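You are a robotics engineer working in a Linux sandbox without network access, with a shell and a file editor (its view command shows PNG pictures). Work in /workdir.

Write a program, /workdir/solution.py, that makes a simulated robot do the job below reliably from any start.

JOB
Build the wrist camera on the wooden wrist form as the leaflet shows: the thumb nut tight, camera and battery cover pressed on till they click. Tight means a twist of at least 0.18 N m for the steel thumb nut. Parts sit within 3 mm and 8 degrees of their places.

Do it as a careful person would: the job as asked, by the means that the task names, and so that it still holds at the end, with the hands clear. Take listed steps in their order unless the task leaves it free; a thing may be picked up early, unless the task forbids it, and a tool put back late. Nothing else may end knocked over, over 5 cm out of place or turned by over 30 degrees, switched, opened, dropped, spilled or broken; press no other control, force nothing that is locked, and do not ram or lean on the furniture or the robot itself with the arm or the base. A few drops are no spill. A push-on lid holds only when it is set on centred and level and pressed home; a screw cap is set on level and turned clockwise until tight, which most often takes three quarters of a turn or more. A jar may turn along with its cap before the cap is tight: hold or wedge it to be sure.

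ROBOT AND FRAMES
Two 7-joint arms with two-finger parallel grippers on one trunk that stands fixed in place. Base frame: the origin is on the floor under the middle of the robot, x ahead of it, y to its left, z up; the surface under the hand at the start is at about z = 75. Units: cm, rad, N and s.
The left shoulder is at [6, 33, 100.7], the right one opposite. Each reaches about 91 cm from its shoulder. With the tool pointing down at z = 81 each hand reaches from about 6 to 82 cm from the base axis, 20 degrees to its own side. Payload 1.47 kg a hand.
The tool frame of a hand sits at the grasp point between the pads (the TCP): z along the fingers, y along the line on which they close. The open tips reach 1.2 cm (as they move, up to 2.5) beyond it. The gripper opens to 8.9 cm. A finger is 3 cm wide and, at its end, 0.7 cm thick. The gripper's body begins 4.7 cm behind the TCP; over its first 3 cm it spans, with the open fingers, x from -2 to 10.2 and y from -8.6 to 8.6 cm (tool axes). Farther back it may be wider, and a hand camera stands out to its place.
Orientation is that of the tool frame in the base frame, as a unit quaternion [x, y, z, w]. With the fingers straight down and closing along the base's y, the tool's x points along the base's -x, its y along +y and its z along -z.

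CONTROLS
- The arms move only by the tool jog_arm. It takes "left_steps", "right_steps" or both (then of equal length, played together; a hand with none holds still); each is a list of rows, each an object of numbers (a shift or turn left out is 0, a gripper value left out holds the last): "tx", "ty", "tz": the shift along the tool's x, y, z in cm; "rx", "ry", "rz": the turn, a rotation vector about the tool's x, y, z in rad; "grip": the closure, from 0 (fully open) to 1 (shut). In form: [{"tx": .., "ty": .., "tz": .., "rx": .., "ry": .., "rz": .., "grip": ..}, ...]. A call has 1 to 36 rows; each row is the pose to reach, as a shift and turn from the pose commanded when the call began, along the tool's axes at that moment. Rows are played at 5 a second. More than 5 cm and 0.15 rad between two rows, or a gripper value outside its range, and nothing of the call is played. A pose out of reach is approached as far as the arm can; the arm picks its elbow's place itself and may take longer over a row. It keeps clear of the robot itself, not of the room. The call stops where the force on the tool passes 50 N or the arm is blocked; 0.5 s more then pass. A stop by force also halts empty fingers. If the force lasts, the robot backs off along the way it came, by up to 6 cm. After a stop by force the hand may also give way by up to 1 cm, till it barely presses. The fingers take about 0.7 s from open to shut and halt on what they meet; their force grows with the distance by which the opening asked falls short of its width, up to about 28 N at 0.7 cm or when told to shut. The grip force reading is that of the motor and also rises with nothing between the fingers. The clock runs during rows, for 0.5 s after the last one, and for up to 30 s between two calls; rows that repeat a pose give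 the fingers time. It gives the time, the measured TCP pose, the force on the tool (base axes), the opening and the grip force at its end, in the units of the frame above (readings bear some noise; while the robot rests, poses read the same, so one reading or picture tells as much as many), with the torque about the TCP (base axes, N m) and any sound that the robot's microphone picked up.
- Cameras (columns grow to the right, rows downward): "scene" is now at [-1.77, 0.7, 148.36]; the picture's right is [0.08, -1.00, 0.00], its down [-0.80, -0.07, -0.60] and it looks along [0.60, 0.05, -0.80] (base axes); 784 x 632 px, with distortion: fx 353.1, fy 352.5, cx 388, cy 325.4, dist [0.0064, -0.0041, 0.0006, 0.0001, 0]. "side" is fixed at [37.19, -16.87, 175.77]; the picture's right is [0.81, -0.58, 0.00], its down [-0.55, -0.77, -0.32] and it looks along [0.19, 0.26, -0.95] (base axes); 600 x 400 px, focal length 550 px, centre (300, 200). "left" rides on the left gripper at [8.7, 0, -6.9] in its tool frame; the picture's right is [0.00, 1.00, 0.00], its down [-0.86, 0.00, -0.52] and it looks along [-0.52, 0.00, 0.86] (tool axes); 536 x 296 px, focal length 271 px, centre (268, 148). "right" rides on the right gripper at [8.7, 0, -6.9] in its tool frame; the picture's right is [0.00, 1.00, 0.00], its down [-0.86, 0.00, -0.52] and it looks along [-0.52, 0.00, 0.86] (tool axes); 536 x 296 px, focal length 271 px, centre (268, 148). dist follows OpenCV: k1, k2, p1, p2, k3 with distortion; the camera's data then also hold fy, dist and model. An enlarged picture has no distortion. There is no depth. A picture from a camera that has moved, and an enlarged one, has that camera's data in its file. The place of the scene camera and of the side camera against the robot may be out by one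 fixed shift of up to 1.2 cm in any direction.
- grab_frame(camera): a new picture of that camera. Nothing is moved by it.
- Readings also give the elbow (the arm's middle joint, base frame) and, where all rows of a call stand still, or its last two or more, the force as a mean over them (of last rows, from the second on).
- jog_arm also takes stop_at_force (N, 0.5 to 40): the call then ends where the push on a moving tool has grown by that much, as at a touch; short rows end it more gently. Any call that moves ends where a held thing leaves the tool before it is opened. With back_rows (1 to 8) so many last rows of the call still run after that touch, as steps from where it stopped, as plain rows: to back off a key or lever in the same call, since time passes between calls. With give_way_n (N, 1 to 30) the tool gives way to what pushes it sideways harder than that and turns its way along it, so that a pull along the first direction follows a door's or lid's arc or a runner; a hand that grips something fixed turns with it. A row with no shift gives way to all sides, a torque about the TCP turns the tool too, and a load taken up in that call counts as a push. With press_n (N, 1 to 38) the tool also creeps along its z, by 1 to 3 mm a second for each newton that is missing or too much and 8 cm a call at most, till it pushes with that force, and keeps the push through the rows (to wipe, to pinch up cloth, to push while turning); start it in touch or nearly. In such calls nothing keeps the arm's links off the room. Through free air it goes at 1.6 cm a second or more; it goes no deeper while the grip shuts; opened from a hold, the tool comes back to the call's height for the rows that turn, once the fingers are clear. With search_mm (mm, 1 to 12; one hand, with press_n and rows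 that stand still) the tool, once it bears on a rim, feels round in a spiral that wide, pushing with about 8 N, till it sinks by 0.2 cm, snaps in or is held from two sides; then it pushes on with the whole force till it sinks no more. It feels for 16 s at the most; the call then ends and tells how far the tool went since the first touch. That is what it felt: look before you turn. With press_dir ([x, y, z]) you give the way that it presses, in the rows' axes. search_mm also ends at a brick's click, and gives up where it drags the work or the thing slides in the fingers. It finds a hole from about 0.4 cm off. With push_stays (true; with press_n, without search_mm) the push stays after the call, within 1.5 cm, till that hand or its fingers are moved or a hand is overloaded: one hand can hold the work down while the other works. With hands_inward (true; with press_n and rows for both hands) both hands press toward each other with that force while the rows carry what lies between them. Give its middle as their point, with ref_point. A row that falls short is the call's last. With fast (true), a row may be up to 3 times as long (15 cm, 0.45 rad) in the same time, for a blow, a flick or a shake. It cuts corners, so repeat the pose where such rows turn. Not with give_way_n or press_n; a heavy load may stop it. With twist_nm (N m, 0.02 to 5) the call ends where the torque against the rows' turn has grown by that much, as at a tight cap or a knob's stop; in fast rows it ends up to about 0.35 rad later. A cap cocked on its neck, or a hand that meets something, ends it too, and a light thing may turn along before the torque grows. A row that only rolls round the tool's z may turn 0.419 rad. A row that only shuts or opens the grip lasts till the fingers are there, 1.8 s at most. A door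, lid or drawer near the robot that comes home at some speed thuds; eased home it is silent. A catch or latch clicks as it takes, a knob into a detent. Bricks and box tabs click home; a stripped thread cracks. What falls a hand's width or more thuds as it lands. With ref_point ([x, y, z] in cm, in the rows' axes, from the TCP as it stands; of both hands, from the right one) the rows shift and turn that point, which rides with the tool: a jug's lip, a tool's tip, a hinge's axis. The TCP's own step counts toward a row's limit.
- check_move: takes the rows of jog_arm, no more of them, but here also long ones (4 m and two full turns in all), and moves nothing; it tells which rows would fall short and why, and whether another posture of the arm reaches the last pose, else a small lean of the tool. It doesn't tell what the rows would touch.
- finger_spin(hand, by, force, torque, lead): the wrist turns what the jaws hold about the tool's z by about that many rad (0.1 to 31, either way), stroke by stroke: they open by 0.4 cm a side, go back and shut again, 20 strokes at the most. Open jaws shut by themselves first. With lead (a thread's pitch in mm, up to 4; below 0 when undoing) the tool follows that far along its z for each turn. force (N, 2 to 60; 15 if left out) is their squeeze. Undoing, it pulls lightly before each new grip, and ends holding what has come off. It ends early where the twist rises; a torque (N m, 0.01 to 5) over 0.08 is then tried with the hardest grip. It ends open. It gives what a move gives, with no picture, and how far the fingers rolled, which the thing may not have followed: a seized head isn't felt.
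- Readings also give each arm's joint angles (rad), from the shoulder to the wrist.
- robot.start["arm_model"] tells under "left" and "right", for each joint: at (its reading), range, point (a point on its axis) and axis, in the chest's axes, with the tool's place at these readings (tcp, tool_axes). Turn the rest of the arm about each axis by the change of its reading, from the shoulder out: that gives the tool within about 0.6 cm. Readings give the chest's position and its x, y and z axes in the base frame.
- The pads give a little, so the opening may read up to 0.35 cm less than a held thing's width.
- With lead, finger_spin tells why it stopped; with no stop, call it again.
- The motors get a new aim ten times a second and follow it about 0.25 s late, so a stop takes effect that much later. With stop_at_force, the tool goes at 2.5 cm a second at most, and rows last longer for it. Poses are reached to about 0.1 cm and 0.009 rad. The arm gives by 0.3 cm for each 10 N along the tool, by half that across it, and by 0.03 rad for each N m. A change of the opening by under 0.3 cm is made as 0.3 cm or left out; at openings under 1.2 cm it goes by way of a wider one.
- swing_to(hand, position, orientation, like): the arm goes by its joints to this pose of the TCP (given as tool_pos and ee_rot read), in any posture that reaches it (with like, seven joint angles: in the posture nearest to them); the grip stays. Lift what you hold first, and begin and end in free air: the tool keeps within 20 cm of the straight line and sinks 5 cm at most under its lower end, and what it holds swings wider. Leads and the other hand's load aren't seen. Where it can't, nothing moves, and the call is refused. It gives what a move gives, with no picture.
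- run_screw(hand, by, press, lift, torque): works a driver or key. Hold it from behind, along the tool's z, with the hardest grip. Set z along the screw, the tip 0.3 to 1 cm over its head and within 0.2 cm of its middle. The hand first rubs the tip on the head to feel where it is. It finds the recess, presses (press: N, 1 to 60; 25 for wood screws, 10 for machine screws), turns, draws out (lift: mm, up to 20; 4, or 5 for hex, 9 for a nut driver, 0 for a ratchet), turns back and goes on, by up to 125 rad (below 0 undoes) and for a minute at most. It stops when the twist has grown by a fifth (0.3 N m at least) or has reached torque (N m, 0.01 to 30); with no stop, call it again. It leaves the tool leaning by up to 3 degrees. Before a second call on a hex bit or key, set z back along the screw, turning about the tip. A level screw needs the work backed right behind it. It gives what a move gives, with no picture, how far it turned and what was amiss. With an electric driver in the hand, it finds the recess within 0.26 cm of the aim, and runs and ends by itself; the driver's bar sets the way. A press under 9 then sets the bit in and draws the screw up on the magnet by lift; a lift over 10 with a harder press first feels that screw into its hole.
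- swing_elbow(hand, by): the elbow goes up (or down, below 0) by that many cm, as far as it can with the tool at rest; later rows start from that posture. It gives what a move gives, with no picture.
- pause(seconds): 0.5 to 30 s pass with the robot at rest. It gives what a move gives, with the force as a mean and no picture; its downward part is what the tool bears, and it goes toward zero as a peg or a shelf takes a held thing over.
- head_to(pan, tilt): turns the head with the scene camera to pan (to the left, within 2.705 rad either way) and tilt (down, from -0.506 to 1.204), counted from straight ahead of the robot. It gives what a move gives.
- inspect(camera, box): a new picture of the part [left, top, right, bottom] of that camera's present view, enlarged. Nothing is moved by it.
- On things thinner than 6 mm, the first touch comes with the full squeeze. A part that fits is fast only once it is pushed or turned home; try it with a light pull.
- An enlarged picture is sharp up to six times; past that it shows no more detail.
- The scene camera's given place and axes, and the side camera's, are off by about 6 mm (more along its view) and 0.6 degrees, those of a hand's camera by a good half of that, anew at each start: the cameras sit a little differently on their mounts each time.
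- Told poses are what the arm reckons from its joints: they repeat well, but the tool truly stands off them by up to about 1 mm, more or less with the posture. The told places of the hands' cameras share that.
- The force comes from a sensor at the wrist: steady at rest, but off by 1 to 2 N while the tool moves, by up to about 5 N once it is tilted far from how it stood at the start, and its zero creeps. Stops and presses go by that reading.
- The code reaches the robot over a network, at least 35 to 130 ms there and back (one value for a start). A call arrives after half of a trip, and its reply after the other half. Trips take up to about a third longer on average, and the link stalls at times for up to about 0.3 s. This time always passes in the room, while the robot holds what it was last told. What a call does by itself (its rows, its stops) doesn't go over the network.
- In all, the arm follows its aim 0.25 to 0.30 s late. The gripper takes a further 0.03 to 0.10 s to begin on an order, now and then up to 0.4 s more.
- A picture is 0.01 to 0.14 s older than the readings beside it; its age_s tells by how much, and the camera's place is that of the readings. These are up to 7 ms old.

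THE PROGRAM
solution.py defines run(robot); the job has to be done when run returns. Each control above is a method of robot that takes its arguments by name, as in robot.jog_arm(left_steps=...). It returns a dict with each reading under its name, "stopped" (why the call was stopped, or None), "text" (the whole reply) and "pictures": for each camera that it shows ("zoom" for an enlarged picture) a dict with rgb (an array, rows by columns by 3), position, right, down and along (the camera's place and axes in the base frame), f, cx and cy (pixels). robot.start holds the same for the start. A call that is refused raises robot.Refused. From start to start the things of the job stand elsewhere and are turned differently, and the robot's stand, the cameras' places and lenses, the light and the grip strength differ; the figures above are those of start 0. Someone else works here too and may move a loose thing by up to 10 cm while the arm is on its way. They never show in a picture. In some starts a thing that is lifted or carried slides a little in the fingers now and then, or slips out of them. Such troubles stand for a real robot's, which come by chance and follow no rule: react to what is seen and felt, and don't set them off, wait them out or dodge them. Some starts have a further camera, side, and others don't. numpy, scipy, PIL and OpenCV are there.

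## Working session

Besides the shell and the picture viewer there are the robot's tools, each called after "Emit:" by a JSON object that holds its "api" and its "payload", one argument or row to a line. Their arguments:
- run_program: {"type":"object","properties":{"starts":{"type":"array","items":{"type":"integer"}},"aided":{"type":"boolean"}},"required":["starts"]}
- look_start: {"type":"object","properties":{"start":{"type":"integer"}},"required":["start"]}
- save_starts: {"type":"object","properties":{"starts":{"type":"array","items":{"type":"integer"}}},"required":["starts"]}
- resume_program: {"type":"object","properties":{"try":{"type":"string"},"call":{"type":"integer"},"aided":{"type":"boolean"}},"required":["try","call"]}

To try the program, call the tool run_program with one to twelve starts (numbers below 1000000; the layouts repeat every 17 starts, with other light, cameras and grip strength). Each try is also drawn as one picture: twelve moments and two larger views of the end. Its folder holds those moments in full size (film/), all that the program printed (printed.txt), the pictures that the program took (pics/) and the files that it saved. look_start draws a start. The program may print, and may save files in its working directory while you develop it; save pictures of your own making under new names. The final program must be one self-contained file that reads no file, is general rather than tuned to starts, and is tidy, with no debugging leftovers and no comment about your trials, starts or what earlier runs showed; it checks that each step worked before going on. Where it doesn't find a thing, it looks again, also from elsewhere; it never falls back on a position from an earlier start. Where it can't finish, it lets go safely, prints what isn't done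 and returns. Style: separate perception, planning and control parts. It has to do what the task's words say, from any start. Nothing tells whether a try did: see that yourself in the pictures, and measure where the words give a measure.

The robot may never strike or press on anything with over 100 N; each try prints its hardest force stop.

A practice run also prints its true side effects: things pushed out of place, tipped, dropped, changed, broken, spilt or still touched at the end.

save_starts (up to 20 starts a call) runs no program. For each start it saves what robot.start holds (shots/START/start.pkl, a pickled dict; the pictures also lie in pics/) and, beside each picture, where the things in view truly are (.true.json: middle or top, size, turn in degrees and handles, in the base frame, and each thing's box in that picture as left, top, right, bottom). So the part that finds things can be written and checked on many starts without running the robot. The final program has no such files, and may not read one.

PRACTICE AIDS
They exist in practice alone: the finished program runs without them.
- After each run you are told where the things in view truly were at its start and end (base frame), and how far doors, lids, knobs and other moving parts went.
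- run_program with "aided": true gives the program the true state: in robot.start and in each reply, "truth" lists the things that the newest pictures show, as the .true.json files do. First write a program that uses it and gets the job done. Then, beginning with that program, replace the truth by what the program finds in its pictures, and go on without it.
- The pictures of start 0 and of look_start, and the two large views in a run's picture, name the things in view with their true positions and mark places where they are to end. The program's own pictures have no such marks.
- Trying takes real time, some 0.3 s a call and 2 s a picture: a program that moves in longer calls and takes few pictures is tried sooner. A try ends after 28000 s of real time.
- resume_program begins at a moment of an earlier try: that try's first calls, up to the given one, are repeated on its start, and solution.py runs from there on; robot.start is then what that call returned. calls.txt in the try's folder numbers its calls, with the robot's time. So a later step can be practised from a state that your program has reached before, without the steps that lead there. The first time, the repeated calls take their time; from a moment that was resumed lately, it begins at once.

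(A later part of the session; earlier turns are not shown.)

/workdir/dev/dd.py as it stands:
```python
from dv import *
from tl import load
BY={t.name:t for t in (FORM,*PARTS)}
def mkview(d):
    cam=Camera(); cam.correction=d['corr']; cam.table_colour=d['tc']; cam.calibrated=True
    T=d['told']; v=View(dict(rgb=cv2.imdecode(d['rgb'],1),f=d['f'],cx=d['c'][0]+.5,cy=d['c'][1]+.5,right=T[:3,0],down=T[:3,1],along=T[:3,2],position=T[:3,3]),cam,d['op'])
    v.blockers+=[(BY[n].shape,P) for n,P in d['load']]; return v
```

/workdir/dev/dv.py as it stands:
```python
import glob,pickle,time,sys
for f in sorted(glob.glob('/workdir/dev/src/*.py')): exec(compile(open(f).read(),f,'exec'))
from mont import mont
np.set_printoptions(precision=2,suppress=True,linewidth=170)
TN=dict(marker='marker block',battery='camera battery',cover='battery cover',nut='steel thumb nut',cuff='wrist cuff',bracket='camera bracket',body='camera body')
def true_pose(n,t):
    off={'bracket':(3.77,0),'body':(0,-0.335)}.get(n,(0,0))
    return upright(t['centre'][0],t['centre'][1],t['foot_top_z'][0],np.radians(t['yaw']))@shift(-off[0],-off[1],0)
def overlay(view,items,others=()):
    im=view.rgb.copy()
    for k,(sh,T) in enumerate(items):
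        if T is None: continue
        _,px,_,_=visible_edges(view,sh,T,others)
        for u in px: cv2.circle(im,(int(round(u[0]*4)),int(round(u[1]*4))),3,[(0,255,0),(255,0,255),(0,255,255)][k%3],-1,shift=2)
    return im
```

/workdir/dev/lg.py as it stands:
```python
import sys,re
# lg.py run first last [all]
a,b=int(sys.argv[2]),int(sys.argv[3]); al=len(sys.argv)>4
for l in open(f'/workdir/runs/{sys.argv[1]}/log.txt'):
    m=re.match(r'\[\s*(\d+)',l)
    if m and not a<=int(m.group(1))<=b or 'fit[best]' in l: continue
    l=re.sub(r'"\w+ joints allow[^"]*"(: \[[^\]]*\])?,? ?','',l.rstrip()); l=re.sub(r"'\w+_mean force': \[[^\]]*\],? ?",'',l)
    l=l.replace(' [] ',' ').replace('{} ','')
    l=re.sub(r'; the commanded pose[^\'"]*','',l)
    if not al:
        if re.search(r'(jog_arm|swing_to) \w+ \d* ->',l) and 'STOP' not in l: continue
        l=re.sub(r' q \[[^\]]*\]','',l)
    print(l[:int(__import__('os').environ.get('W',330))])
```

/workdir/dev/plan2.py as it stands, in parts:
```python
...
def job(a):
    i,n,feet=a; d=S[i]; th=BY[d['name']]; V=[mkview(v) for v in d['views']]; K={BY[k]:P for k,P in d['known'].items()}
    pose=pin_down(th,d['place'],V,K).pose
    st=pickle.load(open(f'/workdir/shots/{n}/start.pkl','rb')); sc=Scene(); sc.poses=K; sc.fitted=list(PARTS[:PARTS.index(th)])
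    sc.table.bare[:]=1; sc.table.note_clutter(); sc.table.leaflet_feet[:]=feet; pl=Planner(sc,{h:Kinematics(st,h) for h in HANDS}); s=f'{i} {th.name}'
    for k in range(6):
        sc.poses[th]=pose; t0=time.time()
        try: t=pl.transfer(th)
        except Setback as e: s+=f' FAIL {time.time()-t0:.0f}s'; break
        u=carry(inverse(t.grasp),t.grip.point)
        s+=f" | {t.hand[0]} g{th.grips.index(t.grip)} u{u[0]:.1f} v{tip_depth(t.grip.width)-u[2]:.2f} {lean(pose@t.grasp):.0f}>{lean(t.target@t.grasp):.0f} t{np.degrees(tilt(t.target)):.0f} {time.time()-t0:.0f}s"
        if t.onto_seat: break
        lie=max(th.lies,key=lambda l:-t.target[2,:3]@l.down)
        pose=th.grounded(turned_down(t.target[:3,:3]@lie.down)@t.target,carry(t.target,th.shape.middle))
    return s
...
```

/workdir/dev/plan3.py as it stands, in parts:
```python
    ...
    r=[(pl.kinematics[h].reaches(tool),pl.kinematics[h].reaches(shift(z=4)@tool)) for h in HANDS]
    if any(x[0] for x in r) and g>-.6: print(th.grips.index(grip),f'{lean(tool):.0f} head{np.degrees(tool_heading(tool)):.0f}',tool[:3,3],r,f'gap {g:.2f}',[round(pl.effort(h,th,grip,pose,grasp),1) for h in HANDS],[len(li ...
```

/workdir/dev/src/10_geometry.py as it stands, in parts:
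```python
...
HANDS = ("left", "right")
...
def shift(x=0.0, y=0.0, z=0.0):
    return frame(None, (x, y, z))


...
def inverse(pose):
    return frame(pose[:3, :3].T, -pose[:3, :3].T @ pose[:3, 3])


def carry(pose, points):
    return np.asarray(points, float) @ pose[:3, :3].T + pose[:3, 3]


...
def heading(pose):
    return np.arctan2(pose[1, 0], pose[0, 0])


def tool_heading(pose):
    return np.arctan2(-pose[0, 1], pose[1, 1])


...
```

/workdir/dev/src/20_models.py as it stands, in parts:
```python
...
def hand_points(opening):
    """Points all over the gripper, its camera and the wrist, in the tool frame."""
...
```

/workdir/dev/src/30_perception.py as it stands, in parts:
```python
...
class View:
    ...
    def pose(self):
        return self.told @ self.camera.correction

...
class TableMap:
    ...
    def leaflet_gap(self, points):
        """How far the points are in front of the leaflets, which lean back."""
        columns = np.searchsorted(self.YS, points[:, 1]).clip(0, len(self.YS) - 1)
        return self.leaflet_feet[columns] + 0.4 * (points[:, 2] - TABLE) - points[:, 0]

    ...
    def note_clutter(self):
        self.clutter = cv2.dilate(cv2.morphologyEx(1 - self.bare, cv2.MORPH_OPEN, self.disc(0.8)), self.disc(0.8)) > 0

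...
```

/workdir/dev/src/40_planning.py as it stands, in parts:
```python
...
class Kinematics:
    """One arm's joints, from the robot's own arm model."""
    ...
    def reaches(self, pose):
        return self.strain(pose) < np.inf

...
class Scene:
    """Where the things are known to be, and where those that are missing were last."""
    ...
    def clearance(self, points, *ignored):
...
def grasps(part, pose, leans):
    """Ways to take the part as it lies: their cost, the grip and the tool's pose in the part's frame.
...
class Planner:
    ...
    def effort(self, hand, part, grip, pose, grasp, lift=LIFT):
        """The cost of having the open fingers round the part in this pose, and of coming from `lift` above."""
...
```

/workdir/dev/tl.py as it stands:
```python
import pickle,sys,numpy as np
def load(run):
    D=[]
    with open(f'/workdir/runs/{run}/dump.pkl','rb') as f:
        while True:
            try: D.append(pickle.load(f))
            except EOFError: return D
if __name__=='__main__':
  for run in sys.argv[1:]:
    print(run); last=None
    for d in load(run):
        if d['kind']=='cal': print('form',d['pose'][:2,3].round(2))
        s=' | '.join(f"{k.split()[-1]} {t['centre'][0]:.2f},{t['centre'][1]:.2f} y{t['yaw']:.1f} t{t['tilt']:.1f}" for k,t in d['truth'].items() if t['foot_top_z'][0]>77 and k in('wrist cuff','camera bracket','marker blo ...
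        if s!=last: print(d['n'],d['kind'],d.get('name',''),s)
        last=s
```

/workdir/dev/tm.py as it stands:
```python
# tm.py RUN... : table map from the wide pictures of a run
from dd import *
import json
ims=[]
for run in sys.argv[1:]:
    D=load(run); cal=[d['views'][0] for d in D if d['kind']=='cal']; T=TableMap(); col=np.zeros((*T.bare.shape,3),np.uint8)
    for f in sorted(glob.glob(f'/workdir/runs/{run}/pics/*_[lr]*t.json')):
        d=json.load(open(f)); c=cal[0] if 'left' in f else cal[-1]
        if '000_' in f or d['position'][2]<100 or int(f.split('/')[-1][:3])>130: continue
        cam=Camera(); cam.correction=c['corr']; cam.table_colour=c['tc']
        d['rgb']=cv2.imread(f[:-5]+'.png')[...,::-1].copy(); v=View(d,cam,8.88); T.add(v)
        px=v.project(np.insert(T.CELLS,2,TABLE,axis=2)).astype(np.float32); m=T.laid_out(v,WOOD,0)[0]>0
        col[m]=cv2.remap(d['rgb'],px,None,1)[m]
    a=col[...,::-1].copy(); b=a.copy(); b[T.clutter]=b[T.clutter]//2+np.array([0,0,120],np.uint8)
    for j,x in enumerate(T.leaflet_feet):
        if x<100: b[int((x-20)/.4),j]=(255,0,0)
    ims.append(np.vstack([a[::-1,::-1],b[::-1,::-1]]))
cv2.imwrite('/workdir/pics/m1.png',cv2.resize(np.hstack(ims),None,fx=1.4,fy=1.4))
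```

```bash
cd /workdir/dev; cat > np1.py <<'E'
from dd import *
def lean(T): return np.degrees(np.arctan2(T[2,0],-T[2,2]))
run=sys.argv[1]; n=int(run.split('start')[1])%17
D=[d for d in load(run) if d['kind']=='noplan']; print(len(D)); d=D[int(sys.argv[2]) if len(sys.argv)>2 else 0]
st=pickle.load(open(f'/workdir/shots/{n}/start.pkl','rb')); sc=Scene(); sc.poses={BY[k]:P for k,P in d['poses'].items()}; sc.fitted=[BY[k] for k in d['fitted']]
T=sc.table; T.bare=d['bare']; T.paper=d['paper']; T.leaflet_feet=d['feet']; T.note_clutter()
pl=Planner(sc,{h:Kinematics(st,h) for h in HANDS}); pl.tried=d['tried']; th=BY[d['name']]; pose=sc.poses[th]
for t,P in sc.poses.items(): print(t.name,P[:3,3].round(1),round(np.degrees(heading(P))))
print('feet',[(round(y),round(float(x),1)) for y,x in zip(T.YS[::8],T.leaflet_feet[::8])])
for cost,grip,grasp in grasps(th,pose,pl.LEANS):
    tool=pose@grasp; pts=carry(shift(z=.3)@tool,hand_points(grip.opening)); g=sc.clearance(pts,th); lg=T.leaflet_gap(pts).min()
    r=[(pl.kinematics[h].reaches(tool),pl.kinematics[h].reaches(shift(z=4)@tool)) for h in HANDS]
    u=carry(inverse(grasp),grip.point)
    if abs(u[0])<.1 and cost<8: print(f'{cost:.1f}',th.grips.index(grip),f'{lean(tool):.0f} head{np.degrees(tool_heading(tool)):.0f}',tool[:3,3].round(1),r,f'gap {g:.2f} leaf {lg:.2f}',[round(pl.effort(h,th,grip,pose,grasp),1) for h in HANDS])
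E
OMP_NUM_THREADS=1 python3 np1.py 026_start3 | cut -c1-420 | head -60; OMP_NUM_THREADS=1 python3 tm.py 026_start3 026_start7
```

```text
20
wrist form [63.5 -3.  74.9] 0
battery cover [ 70.6 -24.5  75. ] 35
battery [ 51.3 -14.7  75. ] 160
camera body [ 76.3 -11.7  75. ] -108
wrist cuff [63.6 -3.  77.1] 90
camera bracket [63.7 -3.  81.1] -89
marker block [63.6 -3.  81.6] 94
thumb nut [63.6 -3.  84.8] 90
feet [(-50, 84.2), (-47, 84.2), (-44, 84.2), (-40, 84.2), (-37, 84.2), (-34, 84.2), (-31, 81.8), (-28, 81.8), (-24, 81.8), (-21, 81.8), (-18, 81.8), (-15, 81.8), (-12, 81.8), (-8, 66.6), (-5, 66.6), (-2, 66.6), (1, 66.6), (4, 81.8), (8, 82.2), (11, 82.2), (14, 82.2), (17, 999.0), (20, 999.0), (24, 999.0), (27, 999.0), (30, 999.0), (33, 999.0), (36, 999.0), (40, 999.0), (43, 999.0), (46, 999.0), (49, 999.0)]
0.0 0 0 head162 [ 76.3 -11.7  79. ] [(False, False), (False, False)] gap -11.32 leaf -11.32 [inf, inf]
0.0 0 -0 head-18 [ 76.3 -11.7  79. ] [(False, False), (False, False)] gap -11.32 leaf -11.32 [inf, inf]
0.4 1 0 head-108 [ 76.  -11.6  77.5] [(False, False), (False, False)] gap -11.74 leaf -11.74 [inf, inf]
0.4 1 -0 head72 [ 76.  -11.6  77.5] [(False, False), (False, False)] gap -11.74 leaf -11.74 [inf, inf]
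1.1 0 10 head162 [ 76.  -11.6  79. ] [(False, False), (np.True_, np.True_)] gap -11.26 leaf -11.26 [inf, inf]
1.1 0 10 head-18 [ 76.6 -11.8  79. ] [(False, False), (False, False)] gap -12.23 leaf -12.23 [inf, inf]
1.1 0 -10 head162 [ 76.6 -11.8  79. ] [(False, False), (False, False)] gap -12.23 leaf -12.23 [inf, inf]
1.1 0 -10 head-18 [ 76.  -11.6  79. ] [(False, False), (np.True_, np.True_)] gap -11.26 leaf -11.26 [inf, inf]
1.4 0 0 head162 [ 76.3 -11.7  79.4] [(False, False), (False, False)] gap -11.18 leaf -11.18 [inf, inf]
1.4 0 -0 head-18 [ 76.3 -11.7  79.4] [(False, False), (False, False)] gap -11.18 leaf -11.18 [inf, inf]
1.5 1 10 head-108 [ 75.9 -11.7  77.5] [(False, False), (np.True_, np.True_)] gap -11.04 leaf -11.04 [inf, inf]
1.5 1 10 head72 [ 76.  -11.4  77.5] [(False, False), (False, False)] gap -12.74 leaf -12.74 [inf, inf]
1.5 1 -10 head-108 [ 76.  -11.4  77.5] [(False, False), (False, False)] gap -12.74 leaf -12.74 [inf, inf]
1.5 1 -10 head72 [ 75.9 -11.7  77.5] [(False, False), (np.True_, np.True_)] gap -11.04 leaf -11.04 [inf, inf]
1.8 1 0 head-108 [ 76.  -11.6  77.8] [(False, False), (False, False)] gap -11.60 leaf -11.60 [inf, inf]
1.8 1 -0 head72 [ 76.  -11.6  77.8] [(False, False), (False, False)] gap -11.60 leaf -11.60 [inf, inf]
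2.3 0 19 head162 [ 75.7 -11.5  78.9] [(False, False), (True, True)] gap -11.17 leaf -11.17 [inf, inf]
2.3 0 19 head-18 [ 76.8 -11.8  78.9] [(False, False), (False, False)] gap -14.75 leaf -14.75 [inf, inf]
2.3 0 -19 head162 [ 76.8 -11.8  78.9] [(False, False), (False, False)] gap -14.75 leaf -14.75 [inf, inf]
2.3 0 -19 head-18 [ 75.7 -11.5  78.9] [(False, False), (True, True)] gap -11.17 leaf -11.17 [inf, inf]
2.5 0 10 head162 [ 75.9 -11.5  79.3] [(False, False), (np.True_, np.True_)] gap -11.07 leaf -11.07 [inf, inf]
2.5 0 10 head-18 [ 76.6 -11.8  79.3] [(False, False), (False, False)] gap -12.15 leaf -12.15 [inf, inf]
2.5 0 -10 head162 [ 76.6 -11.8  79.3] [(False, False), (False, False)] gap -12.15 leaf -12.15 [inf, inf]
2.5 0 -10 head-18 [ 75.9 -11.5  79.3] [(False, False), (np.True_, np.True_)] gap -11.07 leaf -11.07 [inf, inf]
2.7 1 19 head-108 [ 75.8 -11.9  77.4] [(False, False), (True, True)] gap -8.76 leaf -8.76 [inf, inf]
2.7 1 19 head72 [ 76.1 -11.2  77.4] [(False, False), (False, False)] gap -15.51 leaf -15.51 [inf, inf]
2.7 1 -19 head-108 [ 76.1 -11.2  77.4] [(False, False), (False, False)] gap -15.51 leaf -15.51 [inf, inf]
2.7 1 -19 head72 [ 75.8 -11.9  77.4] [(False, False), (True, True)] gap -5.99 leaf -5.99 [inf, inf]
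2.8 0 0 head162 [ 76.3 -11.7  79.7] [(False, False), (False, False)] gap -11.04 leaf -11.04 [inf, inf]
2.8 0 -0 head-18 [ 76.3 -11.7  79.7] [(False, False), (False, False)] gap -11.04 leaf -11.04 [inf, inf]
2.9 1 10 head-108 [ 75.9 -11.8  77.8] [(False, False), (np.True_, np.True_)] gap -10.88 leaf -10.88 [inf, inf]
2.9 1 10 head72 [ 76.  -11.3  77.8] [(False, False), (False, False)] gap -12.86 leaf -12.86 [inf, inf]
2.9 1 -10 head-108 [ 76.  -11.3  77.8] [(False, False), (False, False)] gap -12.86 leaf -12.86 [inf, inf]
2.9 1 -10 head72 [ 75.9 -11.8  77.8] [(False, False), (np.True_, np.True_)] gap -10.88 leaf -10.88 [inf, inf]
3.2 1 0 head-108 [ 76.  -11.6  78.2] [(False, False), (False, False)] gap -11.46 leaf -11.46 [inf, inf]
3.2 1 -0 head72 [ 76.  -11.6  78.2] [(False, False), (False, False)] gap -11.46 leaf -11.46 [inf, inf]
3.5 0 29 head162 [ 75.4 -11.4  78.8] [(np.True_, np.True_), (True, True)] gap -11.04 leaf -11.04 [inf, inf]
3.5 0 29 head-18 [ 77.1 -11.9  78.8] [(False, False), (False, False)] gap -17.33 leaf -17.33 [inf, inf]
3.5 0 -29 head162 [ 77.1 -11.9  78.8] [(False, False), (False, False)] gap -17.33 leaf -17.33 [inf, inf]
3.5 0 -29 head-18 [ 75.4 -11.4  78.8] [(np.True_, np.True_), (True, True)] gap -11.04 leaf -11.04 [inf, inf]
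3.7 0 19 head162 [ 75.6 -11.4  79.2] [(False, False), (True, True)] gap -10.92 leaf -10.92 [inf, inf]
3.7 0 19 head-18 [ 77.  -11.9  79.2] [(False, False), (False, False)] gap -14.72 leaf -14.72 [inf, inf]
3.7 0 -19 head162 [ 77.  -11.9  79.2] [(False, False), (False, False)] gap -14.72 leaf -14.72 [inf, inf]
3.7 0 -19 head-18 [ 75.6 -11.4  79.2] [(False, False), (True, True)] gap -10.92 leaf -10.92 [inf, inf]
3.9 0 10 head162 [ 75.9 -11.5  79.7] [(False, False), (np.True_, np.True_)] gap -10.88 leaf -10.88 [inf, inf]
3.9 0 10 head-18 [ 76.7 -11.8  79.7] [(False, False), (False, False)] gap -12.06 leaf -12.06 [inf, inf]
3.9 0 -10 head162 [ 76.7 -11.8  79.7] [(False, False), (False, False)] gap -12.06 leaf -12.06 [inf, inf]
3.9 0 -10 head-18 [ 75.9 -11.5  79.7] [(False, False), (np.True_, np.True_)] gap -10.88 leaf -10.88 [inf, inf]
3.9 1 29 head-108 [ 75.8 -12.   77.4] [(False, False), (True, True)] gap -7.81 leaf -7.81 [inf, inf]
3.9 1 29 head72 [ 76.1 -11.1  77.4] [(False, False), (False, False)] gap -16.10 leaf -16.10 [inf, inf]
```

View /workdir/pics/m1.png

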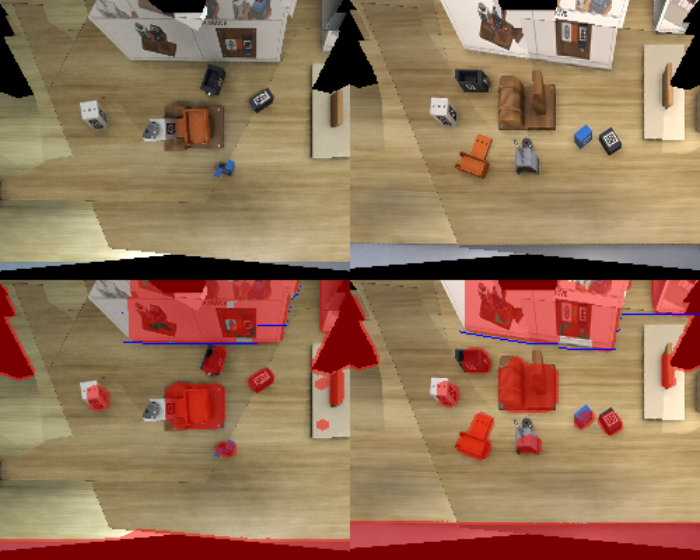

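```bash
cd /workdir/dev; W=230 python3 lg.py 026_start7 150 190 all | head -60; python3 - <<'E'
import json
d=json.load(open('/workdir/shots/7/pics/000_scene.true.json'))
print(type(d)); 
for t in (d if isinstance(d,list) else d['things']): print(str(t)[:260])
E
```

```text
[ 150  208.2]    jog_arm right 10 -> [66.77, -6.16, 98.93] w 8.89 F [0.1, -0.4, 0.3] M [0.06, 0.02, 0.0] q [ 0.6   0.79 -0.38  0.87  0.27  1.52 -0.06] []
[ 152  210.9]    jog_arm right 10 -> [70.47, -9.58, 96.02] w 8.89 F [0.0, -0.4, 0.1] M [0.06, -0.01, 0.0] q [ 0.52  0.97 -0.5   0.66  0.41  1.58  1.07] []
[ 154  213.5]    jog_arm right 9 -> [67.41, -7.87, 100.04] w 8.89 F [0.3, -0.5, 0.1] M [0.07, 0.05, -0.01] q [ 0.67  0.85 -0.65  0.8   0.47  1.6   2.15] []
[ 156  215.2]    jog_arm right 3 -> [57.82, -11.79, 101.98] w 8.89 F [0.2, -0.3, 0.6] M [0.04, 0.02, 0.0] q [ 1.07  0.39 -0.86  1.52  0.31  1.36  2.13] []
[ 157  221.1]    swing_to right  -> [58.33, -13.02, 101.98] w 8.89 F [0.4, -0.3, 0.3] M [0.05, 0.06, 0.0] q [ 0.39  0.29 -0.03  1.52  0.01  1.33 -2.43] []
[ 158  223.1]    jog_arm right 3 -> [68.62, -9.23, 100.12] w 8.89 F [0.1, -0.3, 0.2] M [0.05, 0.01, -0.01] q [ 0.36  0.83 -0.01  0.73  0.01  1.58 -2.44] []
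[ 160  226.8]    jog_arm right 11 -> [69.04, -6.74, 95.93] w 8.89 F [0.0, -0.8, 0.5] M [0.12, 0.0, 0.01] q [ 0.47  0.9  -0.17  0.74  0.13  1.52 -1.14] []
[ 162  229.7]    jog_arm right 10 -> [69.6, -9.92, 98.99] w 8.89 F [0.4, -0.3, 0.4] M [0.07, 0.04, 0.01] q [ 0.47  0.89 -0.32  0.68  0.25  1.6  -0.02] []
[ 164  232.4]    jog_arm right 10 -> [71.46, -13.6, 95.99] w 8.89 F [0.1, -0.3, 0.3] M [0.05, 0.01, 0.0] q [ 0.46  0.93 -0.46  0.72  0.36  1.55  1.07] []
[ 166  234.9]    jog_arm right 9 -> [68.64, -12.07, 100.01] w 8.89 F [0.1, -0.6, 0.0] M [0.1, 0.02, 0.0] q [ 0.62  0.84 -0.68  0.84  0.48  1.59  2.15] []
[ 167  234.9] pin ov[19, 20, 21, 22] camera bracket at [77. -7. 77.] (73.32,-2.89,78.75 yaw-51.1 tilt23.7) sup 0.79 seen 2.55  truth c[75.7, -5.9, 78.1] yaw-51.0 tilt24 z[75.0, 81.2]
[ 167  234.9] misfit bracket [9.099 0.789]
[ 167  234.9] FOUND camera bracket (73.32,-2.89,78.75 yaw-51.1 tilt23.7)  [75.694 -5.845 78.009]  truth c[75.7, -5.9, 78.1] yaw-51.0 tilt24 z[75.0, 81.2]
[ 167  234.9] PICK camera bracket right 0 relay (50.23,12.00,75.00 yaw0.0 tilt0.0) lean -29 > -28 uv [ 0.   -0.15] real 152
[ 168  248.7]    jog_arm right 3 -> [59.09, -15.29, 102.0] w 8.89 F [0.4, -0.7, 0.2] M [0.11, 0.04, 0.0] q [ 0.97  0.38 -0.8   1.52  0.28  1.36  2.15] []
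[ 169  250.4]    swing_to right  -> [60.12, -18.7, 101.99] w 8.89 F [0.3, -0.5, 0.3] M [0.09, 0.03, 0.0] q [ 0.26  0.28 -0.    1.53  0.    1.32  2.72] []
[ 170  252.1]    jog_arm right 11 -> [74.55, -14.93, 90.23] w 5.88 F [0.2, -0.6, 0.0] M [0.09, 0.02, -0.01] q [ 0.26  1.13 -0.01  0.48  0.01  1.53  2.72] ['right hand out of reach, approached as far as the arm can: row 5 (row 5: t
[ 170  252.1] SETBACK in grasp the right arm was not able to follow
[ 170  252.1] PICK camera bracket right 0 relay (50.23,12.00,75.00 yaw0.0 tilt0.0) lean 29 > 28 uv [-0.   -0.15] real 158
[ 171  255.8]    jog_arm right 5 -> [60.23, -18.76, 101.9] w 5.88 F [0.3, -0.2, 0.2] M [0.02, 0.04, 0.01] q [ 0.28  0.29 -0.04  1.53  0.01  1.33  2.71] []
[ 172  260.9]    swing_to right  -> [60.1, -18.66, 101.96] w 5.88 F [0.2, -0.6, 0.2] M [0.09, 0.02, 0.0] q [ 0.23  0.28  0.03  1.53 -0.01  1.32 -0.41] []
[ 173  262.8]    jog_arm right 11 -> [74.51, -14.99, 90.14] w 5.88 F [0.1, -0.4, 0.0] M [0.07, 0.01, 0.0] q [ 0.25  1.19  0.04  0.37 -0.04  1.58 -0.42] ['right hand out of reach, approached as far as the arm can: row 5 (row 5: the
[ 173  262.8] SETBACK in grasp the right arm was not able to follow
[ 173  262.8] PICK camera bracket right 0 relay (50.23,12.00,75.00 yaw0.0 tilt0.0) lean -29 > -28 uv [ 0.   -0.15] real 163
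[ 174  265.8]    jog_arm right 5 -> [60.15, -18.71, 102.14] w 5.88 F [-0.2, -0.6, 0.8] M [0.1, -0.02, 0.01] q [ 0.24  0.28  0.02  1.52 -0.    1.33 -0.42] []
[ 175  270.2]    swing_to right  -> [60.12, -18.7, 101.93] w 5.88 F [0.2, -0.5, 0.1] M [0.08, 0.02, 0.0] q [ 0.28  0.28 -0.02  1.53  0.01  1.33  2.71] []
[ 176  272.7]    jog_arm right 11 -> [74.5, -15.04, 90.47] w 5.88 F [0.2, -0.5, 0.2] M [0.08, 0.03, 0.01] q [ 0.26  1.16 -0.04  0.42  0.04  1.57  2.72] ['right hand out of reach, approached as far as the arm can: row 5 (row 5: the
[ 176  272.7] SETBACK in grasp the right arm was not able to follow
[ 176  272.7] PICK camera bracket right 0 relay (50.23,12.00,75.00 yaw0.0 tilt0.0) lean 29 > 28 uv [-0.   -0.15] real 168
[ 177  276.3]    jog_arm right 5 -> [60.28, -18.72, 101.77] w 5.88 F [0.2, -0.3, 0.3] M [0.05, 0.01, 0.01] q [ 0.28  0.29 -0.03  1.53  0.01  1.32  2.72] []
[ 178  281.4]    swing_to right  -> [60.12, -18.64, 102.03] w 5.88 F [0.1, -0.7, 0.2] M [0.12, 0.02, 0.0] q [ 0.23  0.28  0.04  1.53 -0.01  1.33 -0.41] []
[ 179  283.2]    jog_arm right 11 -> [74.54, -14.93, 90.32] w 5.88 F [-0.1, 0.0, -0.1] M [0.01, 0.0, -0.01] q [ 0.25  1.16  0.03  0.43 -0.02  1.56 -0.42] ['right hand out of reach, approached as far as the arm can: row 5 (row 5: t
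[ 179  283.2] SETBACK in grasp the right arm was not able to follow
[ 179  283.2] PICK camera bracket right 0 relay (50.23,12.00,75.00 yaw0.0 tilt0.0) lean -29 > -28 uv [ 0.   -0.15] real 173
[ 180  286.8]    jog_arm right 5 -> [60.2, -18.69, 101.81] w 5.88 F [0.1, -0.6, 0.2] M [0.1, 0.01, 0.0] q [ 0.24  0.29  0.02  1.52 -0.    1.33 -0.42] []
[ 181  291.9]    swing_to right  -> [60.2, -18.72, 101.98] w 5.88 F [0.3, -0.6, 0.2] M [0.09, 0.05, 0.01] q [ 0.29  0.28 -0.04  1.53  0.01  1.33  2.71] []
[ 182  293.8]    jog_arm right 11 -> [74.55, -15.0, 90.12] w 5.88 F [0.2, -0.9, 0.0] M [0.14, 0.04, 0.01] q [ 0.26  1.2  -0.04  0.34  0.03  1.6   2.72] ['right hand out of reach, approached as far as the arm can: row 5 (row 5: the
[ 182  293.8] SETBACK in grasp the right arm was not able to follow
[ 182  293.8] PICK camera bracket right 0 relay (50.23,12.00,75.00 yaw0.0 tilt0.0) lean 29 > 28 uv [-0.   -0.15] real 178
[ 183  297.5]    jog_arm right 5 -> [60.2, -18.76, 101.95] w 5.88 F [-0.1, -0.3, 0.0] M [0.05, -0.01, 0.01] q [ 0.28  0.29 -0.02  1.52  0.01  1.33  2.72] []
[ 184  301.8]    swing_to right  -> [60.2, -18.66, 101.91] w 5.88 F [0.2, -0.5, 0.3] M [0.08, 0.02, 0.01] q [ 0.2   0.29  0.07  1.53 -0.02  1.32 -0.4 ] []
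[ 185  304.4]    jog_arm right 11 -> [74.47, -14.83, 90.35] w 5.88 F [0.1, -0.8, 0.2] M [0.11, 0.0, 0.0] q [ 0.26  1.18  0.02  0.37 -0.02  1.58 -0.42] ['right hand out of reach, approached as far as the arm can: row 5 (row 5: the 
[ 185  304.4] SETBACK in grasp the right arm was not able to follow
[ 185  304.4] PICK camera bracket left 2 relay (50.14,12.00,77.36 yaw0.0 tilt14.3) lean 29 > 38 uv [ 0.  -0.1] real 183
[ 186  307.2]    jog_arm right 5 -> [60.01, -18.81, 101.72] w 5.88 F [-0.1, -1.2, -0.9] M [0.18, -0.01, 0.0] q [ 0.23  0.28  0.02  1.54 -0.    1.32 -0.42] []
[ 187  310.7]    swing_to right  -> [29.98, -37.99, 104.98] w 5.88 F [0.3, -0.3, 0.0] M [0.06, 0.03, 0.01] q [-0.2  -0.82 -0.    2.47 -0.    1.49 -2.04] []
[ 188  314.1]    swing_to left  -> [54.88, 5.66, 102.06] w 8.89 F [0.3, 0.2, -0.3] M [-0.03, 0.05, -0.02] q [ 0.5   0.29  0.01  1.52 -0.    1.33 -0.38] []
[ 189  316.3]    jog_arm left 7 -> [75.69, -6.06, 86.13] w 8.89 F [0.4, -0.1, -0.4] M [0.01, 0.03, -0.03] q [ 0.41  1.03  0.12  0.96  0.16  0.71 -0.54] []
[ 190  316.3] fit[locate] ov23 camera bracket (73.55,-2.84,78.75 yaw-51.8 tilt23.8) sup 0.78 seen 0.58 moved [ 0.098  0.22   0.046  0.005  0.    -0.01 ]  truth c[75.7, -5.9, 78.1] yaw-51.0 tilt24 z[75.0, 81.2]
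[ 190  316.3] locate camera bracket (73.55,-2.84,78.75 yaw-51.8 tilt23.8)  truth c[75.7, -5.9, 78.1] yaw-51.0 tilt24 z[75.0, 81.2]
<class 'dict'>
{'name': 'wrist cuff', 'centre': [52.0, -1.3, 79.4], 'size': [6.0, 4.4, 8.8], 'yaw': -90.0, 'tilt': 0, 'foot_top_z': [75.0, 83.8], 'box': [396, 357, 419, 384]}
{'name': 'camera bracket', 'centre': [55.4, 13.1, 75.8], 'size': [11.5, 7.7, 1.7], 'yaw': 160.0, 'tilt': 0, 'foot_top_z': [75.0, 76.7], 'box': [336, 347, 374, 384]}
{'name': 'marker block', 'centre': [66.1, 21.4, 76.6], 'size': [4.4, 4.4, 3.2], 'yaw': 177.0, 'tilt': 0, 'foot_top_z': [75.0, 78.2], 'box': [327, 322, 345, 340]}
{'name': 'camera battery', 'centre': [59.4, -16.8, 76.3], 'size': [2.6, 4.2, 2.7], 'yaw': -141.0, 'tilt': 0, 'foot_top_z': [75.0, 77.7], 'box': [453, 348, 472, 366]}
{'name': 'steel thumb nut', 'centre': [57.9, -1.2, 75.7], 'size': [2.8, 2.8, 1.5], 'yaw': -30.0, 'tilt': 0, 'foot_top_z': [75.0, 76.5], 'box': [403, 354, 413, 362]}
{'name': 'camera body', 'centre': [75.5, 13.2, 76.7], 'size': [4.0, 7.7, 3.5], 'yaw': -1.0, 'tilt': 0, 'foot_top_z': [75.0, 78.5], 'box': [354, 304, 379, 320]}
{'name': 'battery cover', 'centre': [58.7, -24.4, 75.8], 'size': [4.0, 5.6, 1.6], 'yaw': 122.0, 'tilt': 0, 'foot_top_z': [75.0, 76.6], 'box': [477, 351, 501, 373]}
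{'name': 'charging box lid', 'centre': [72.5, -39.5, 76.7], 'size': [26.2, 11.2, 3.5], 'yaw': 0.0, 'tilt': 0, 'foot_top_z': [75.0, 78.5], 'box': [506, 301, 562, 365]}
{'name': 'charging box', 'centre': [67.0, -62.0, 79.1], 'size': [26.0, 11.0, 8.2], 'yaw': -90.0, 'tilt': 0, 'foot_top_z': [75.0, 83.2], 'box': [562, 315, 684, 367]}
```

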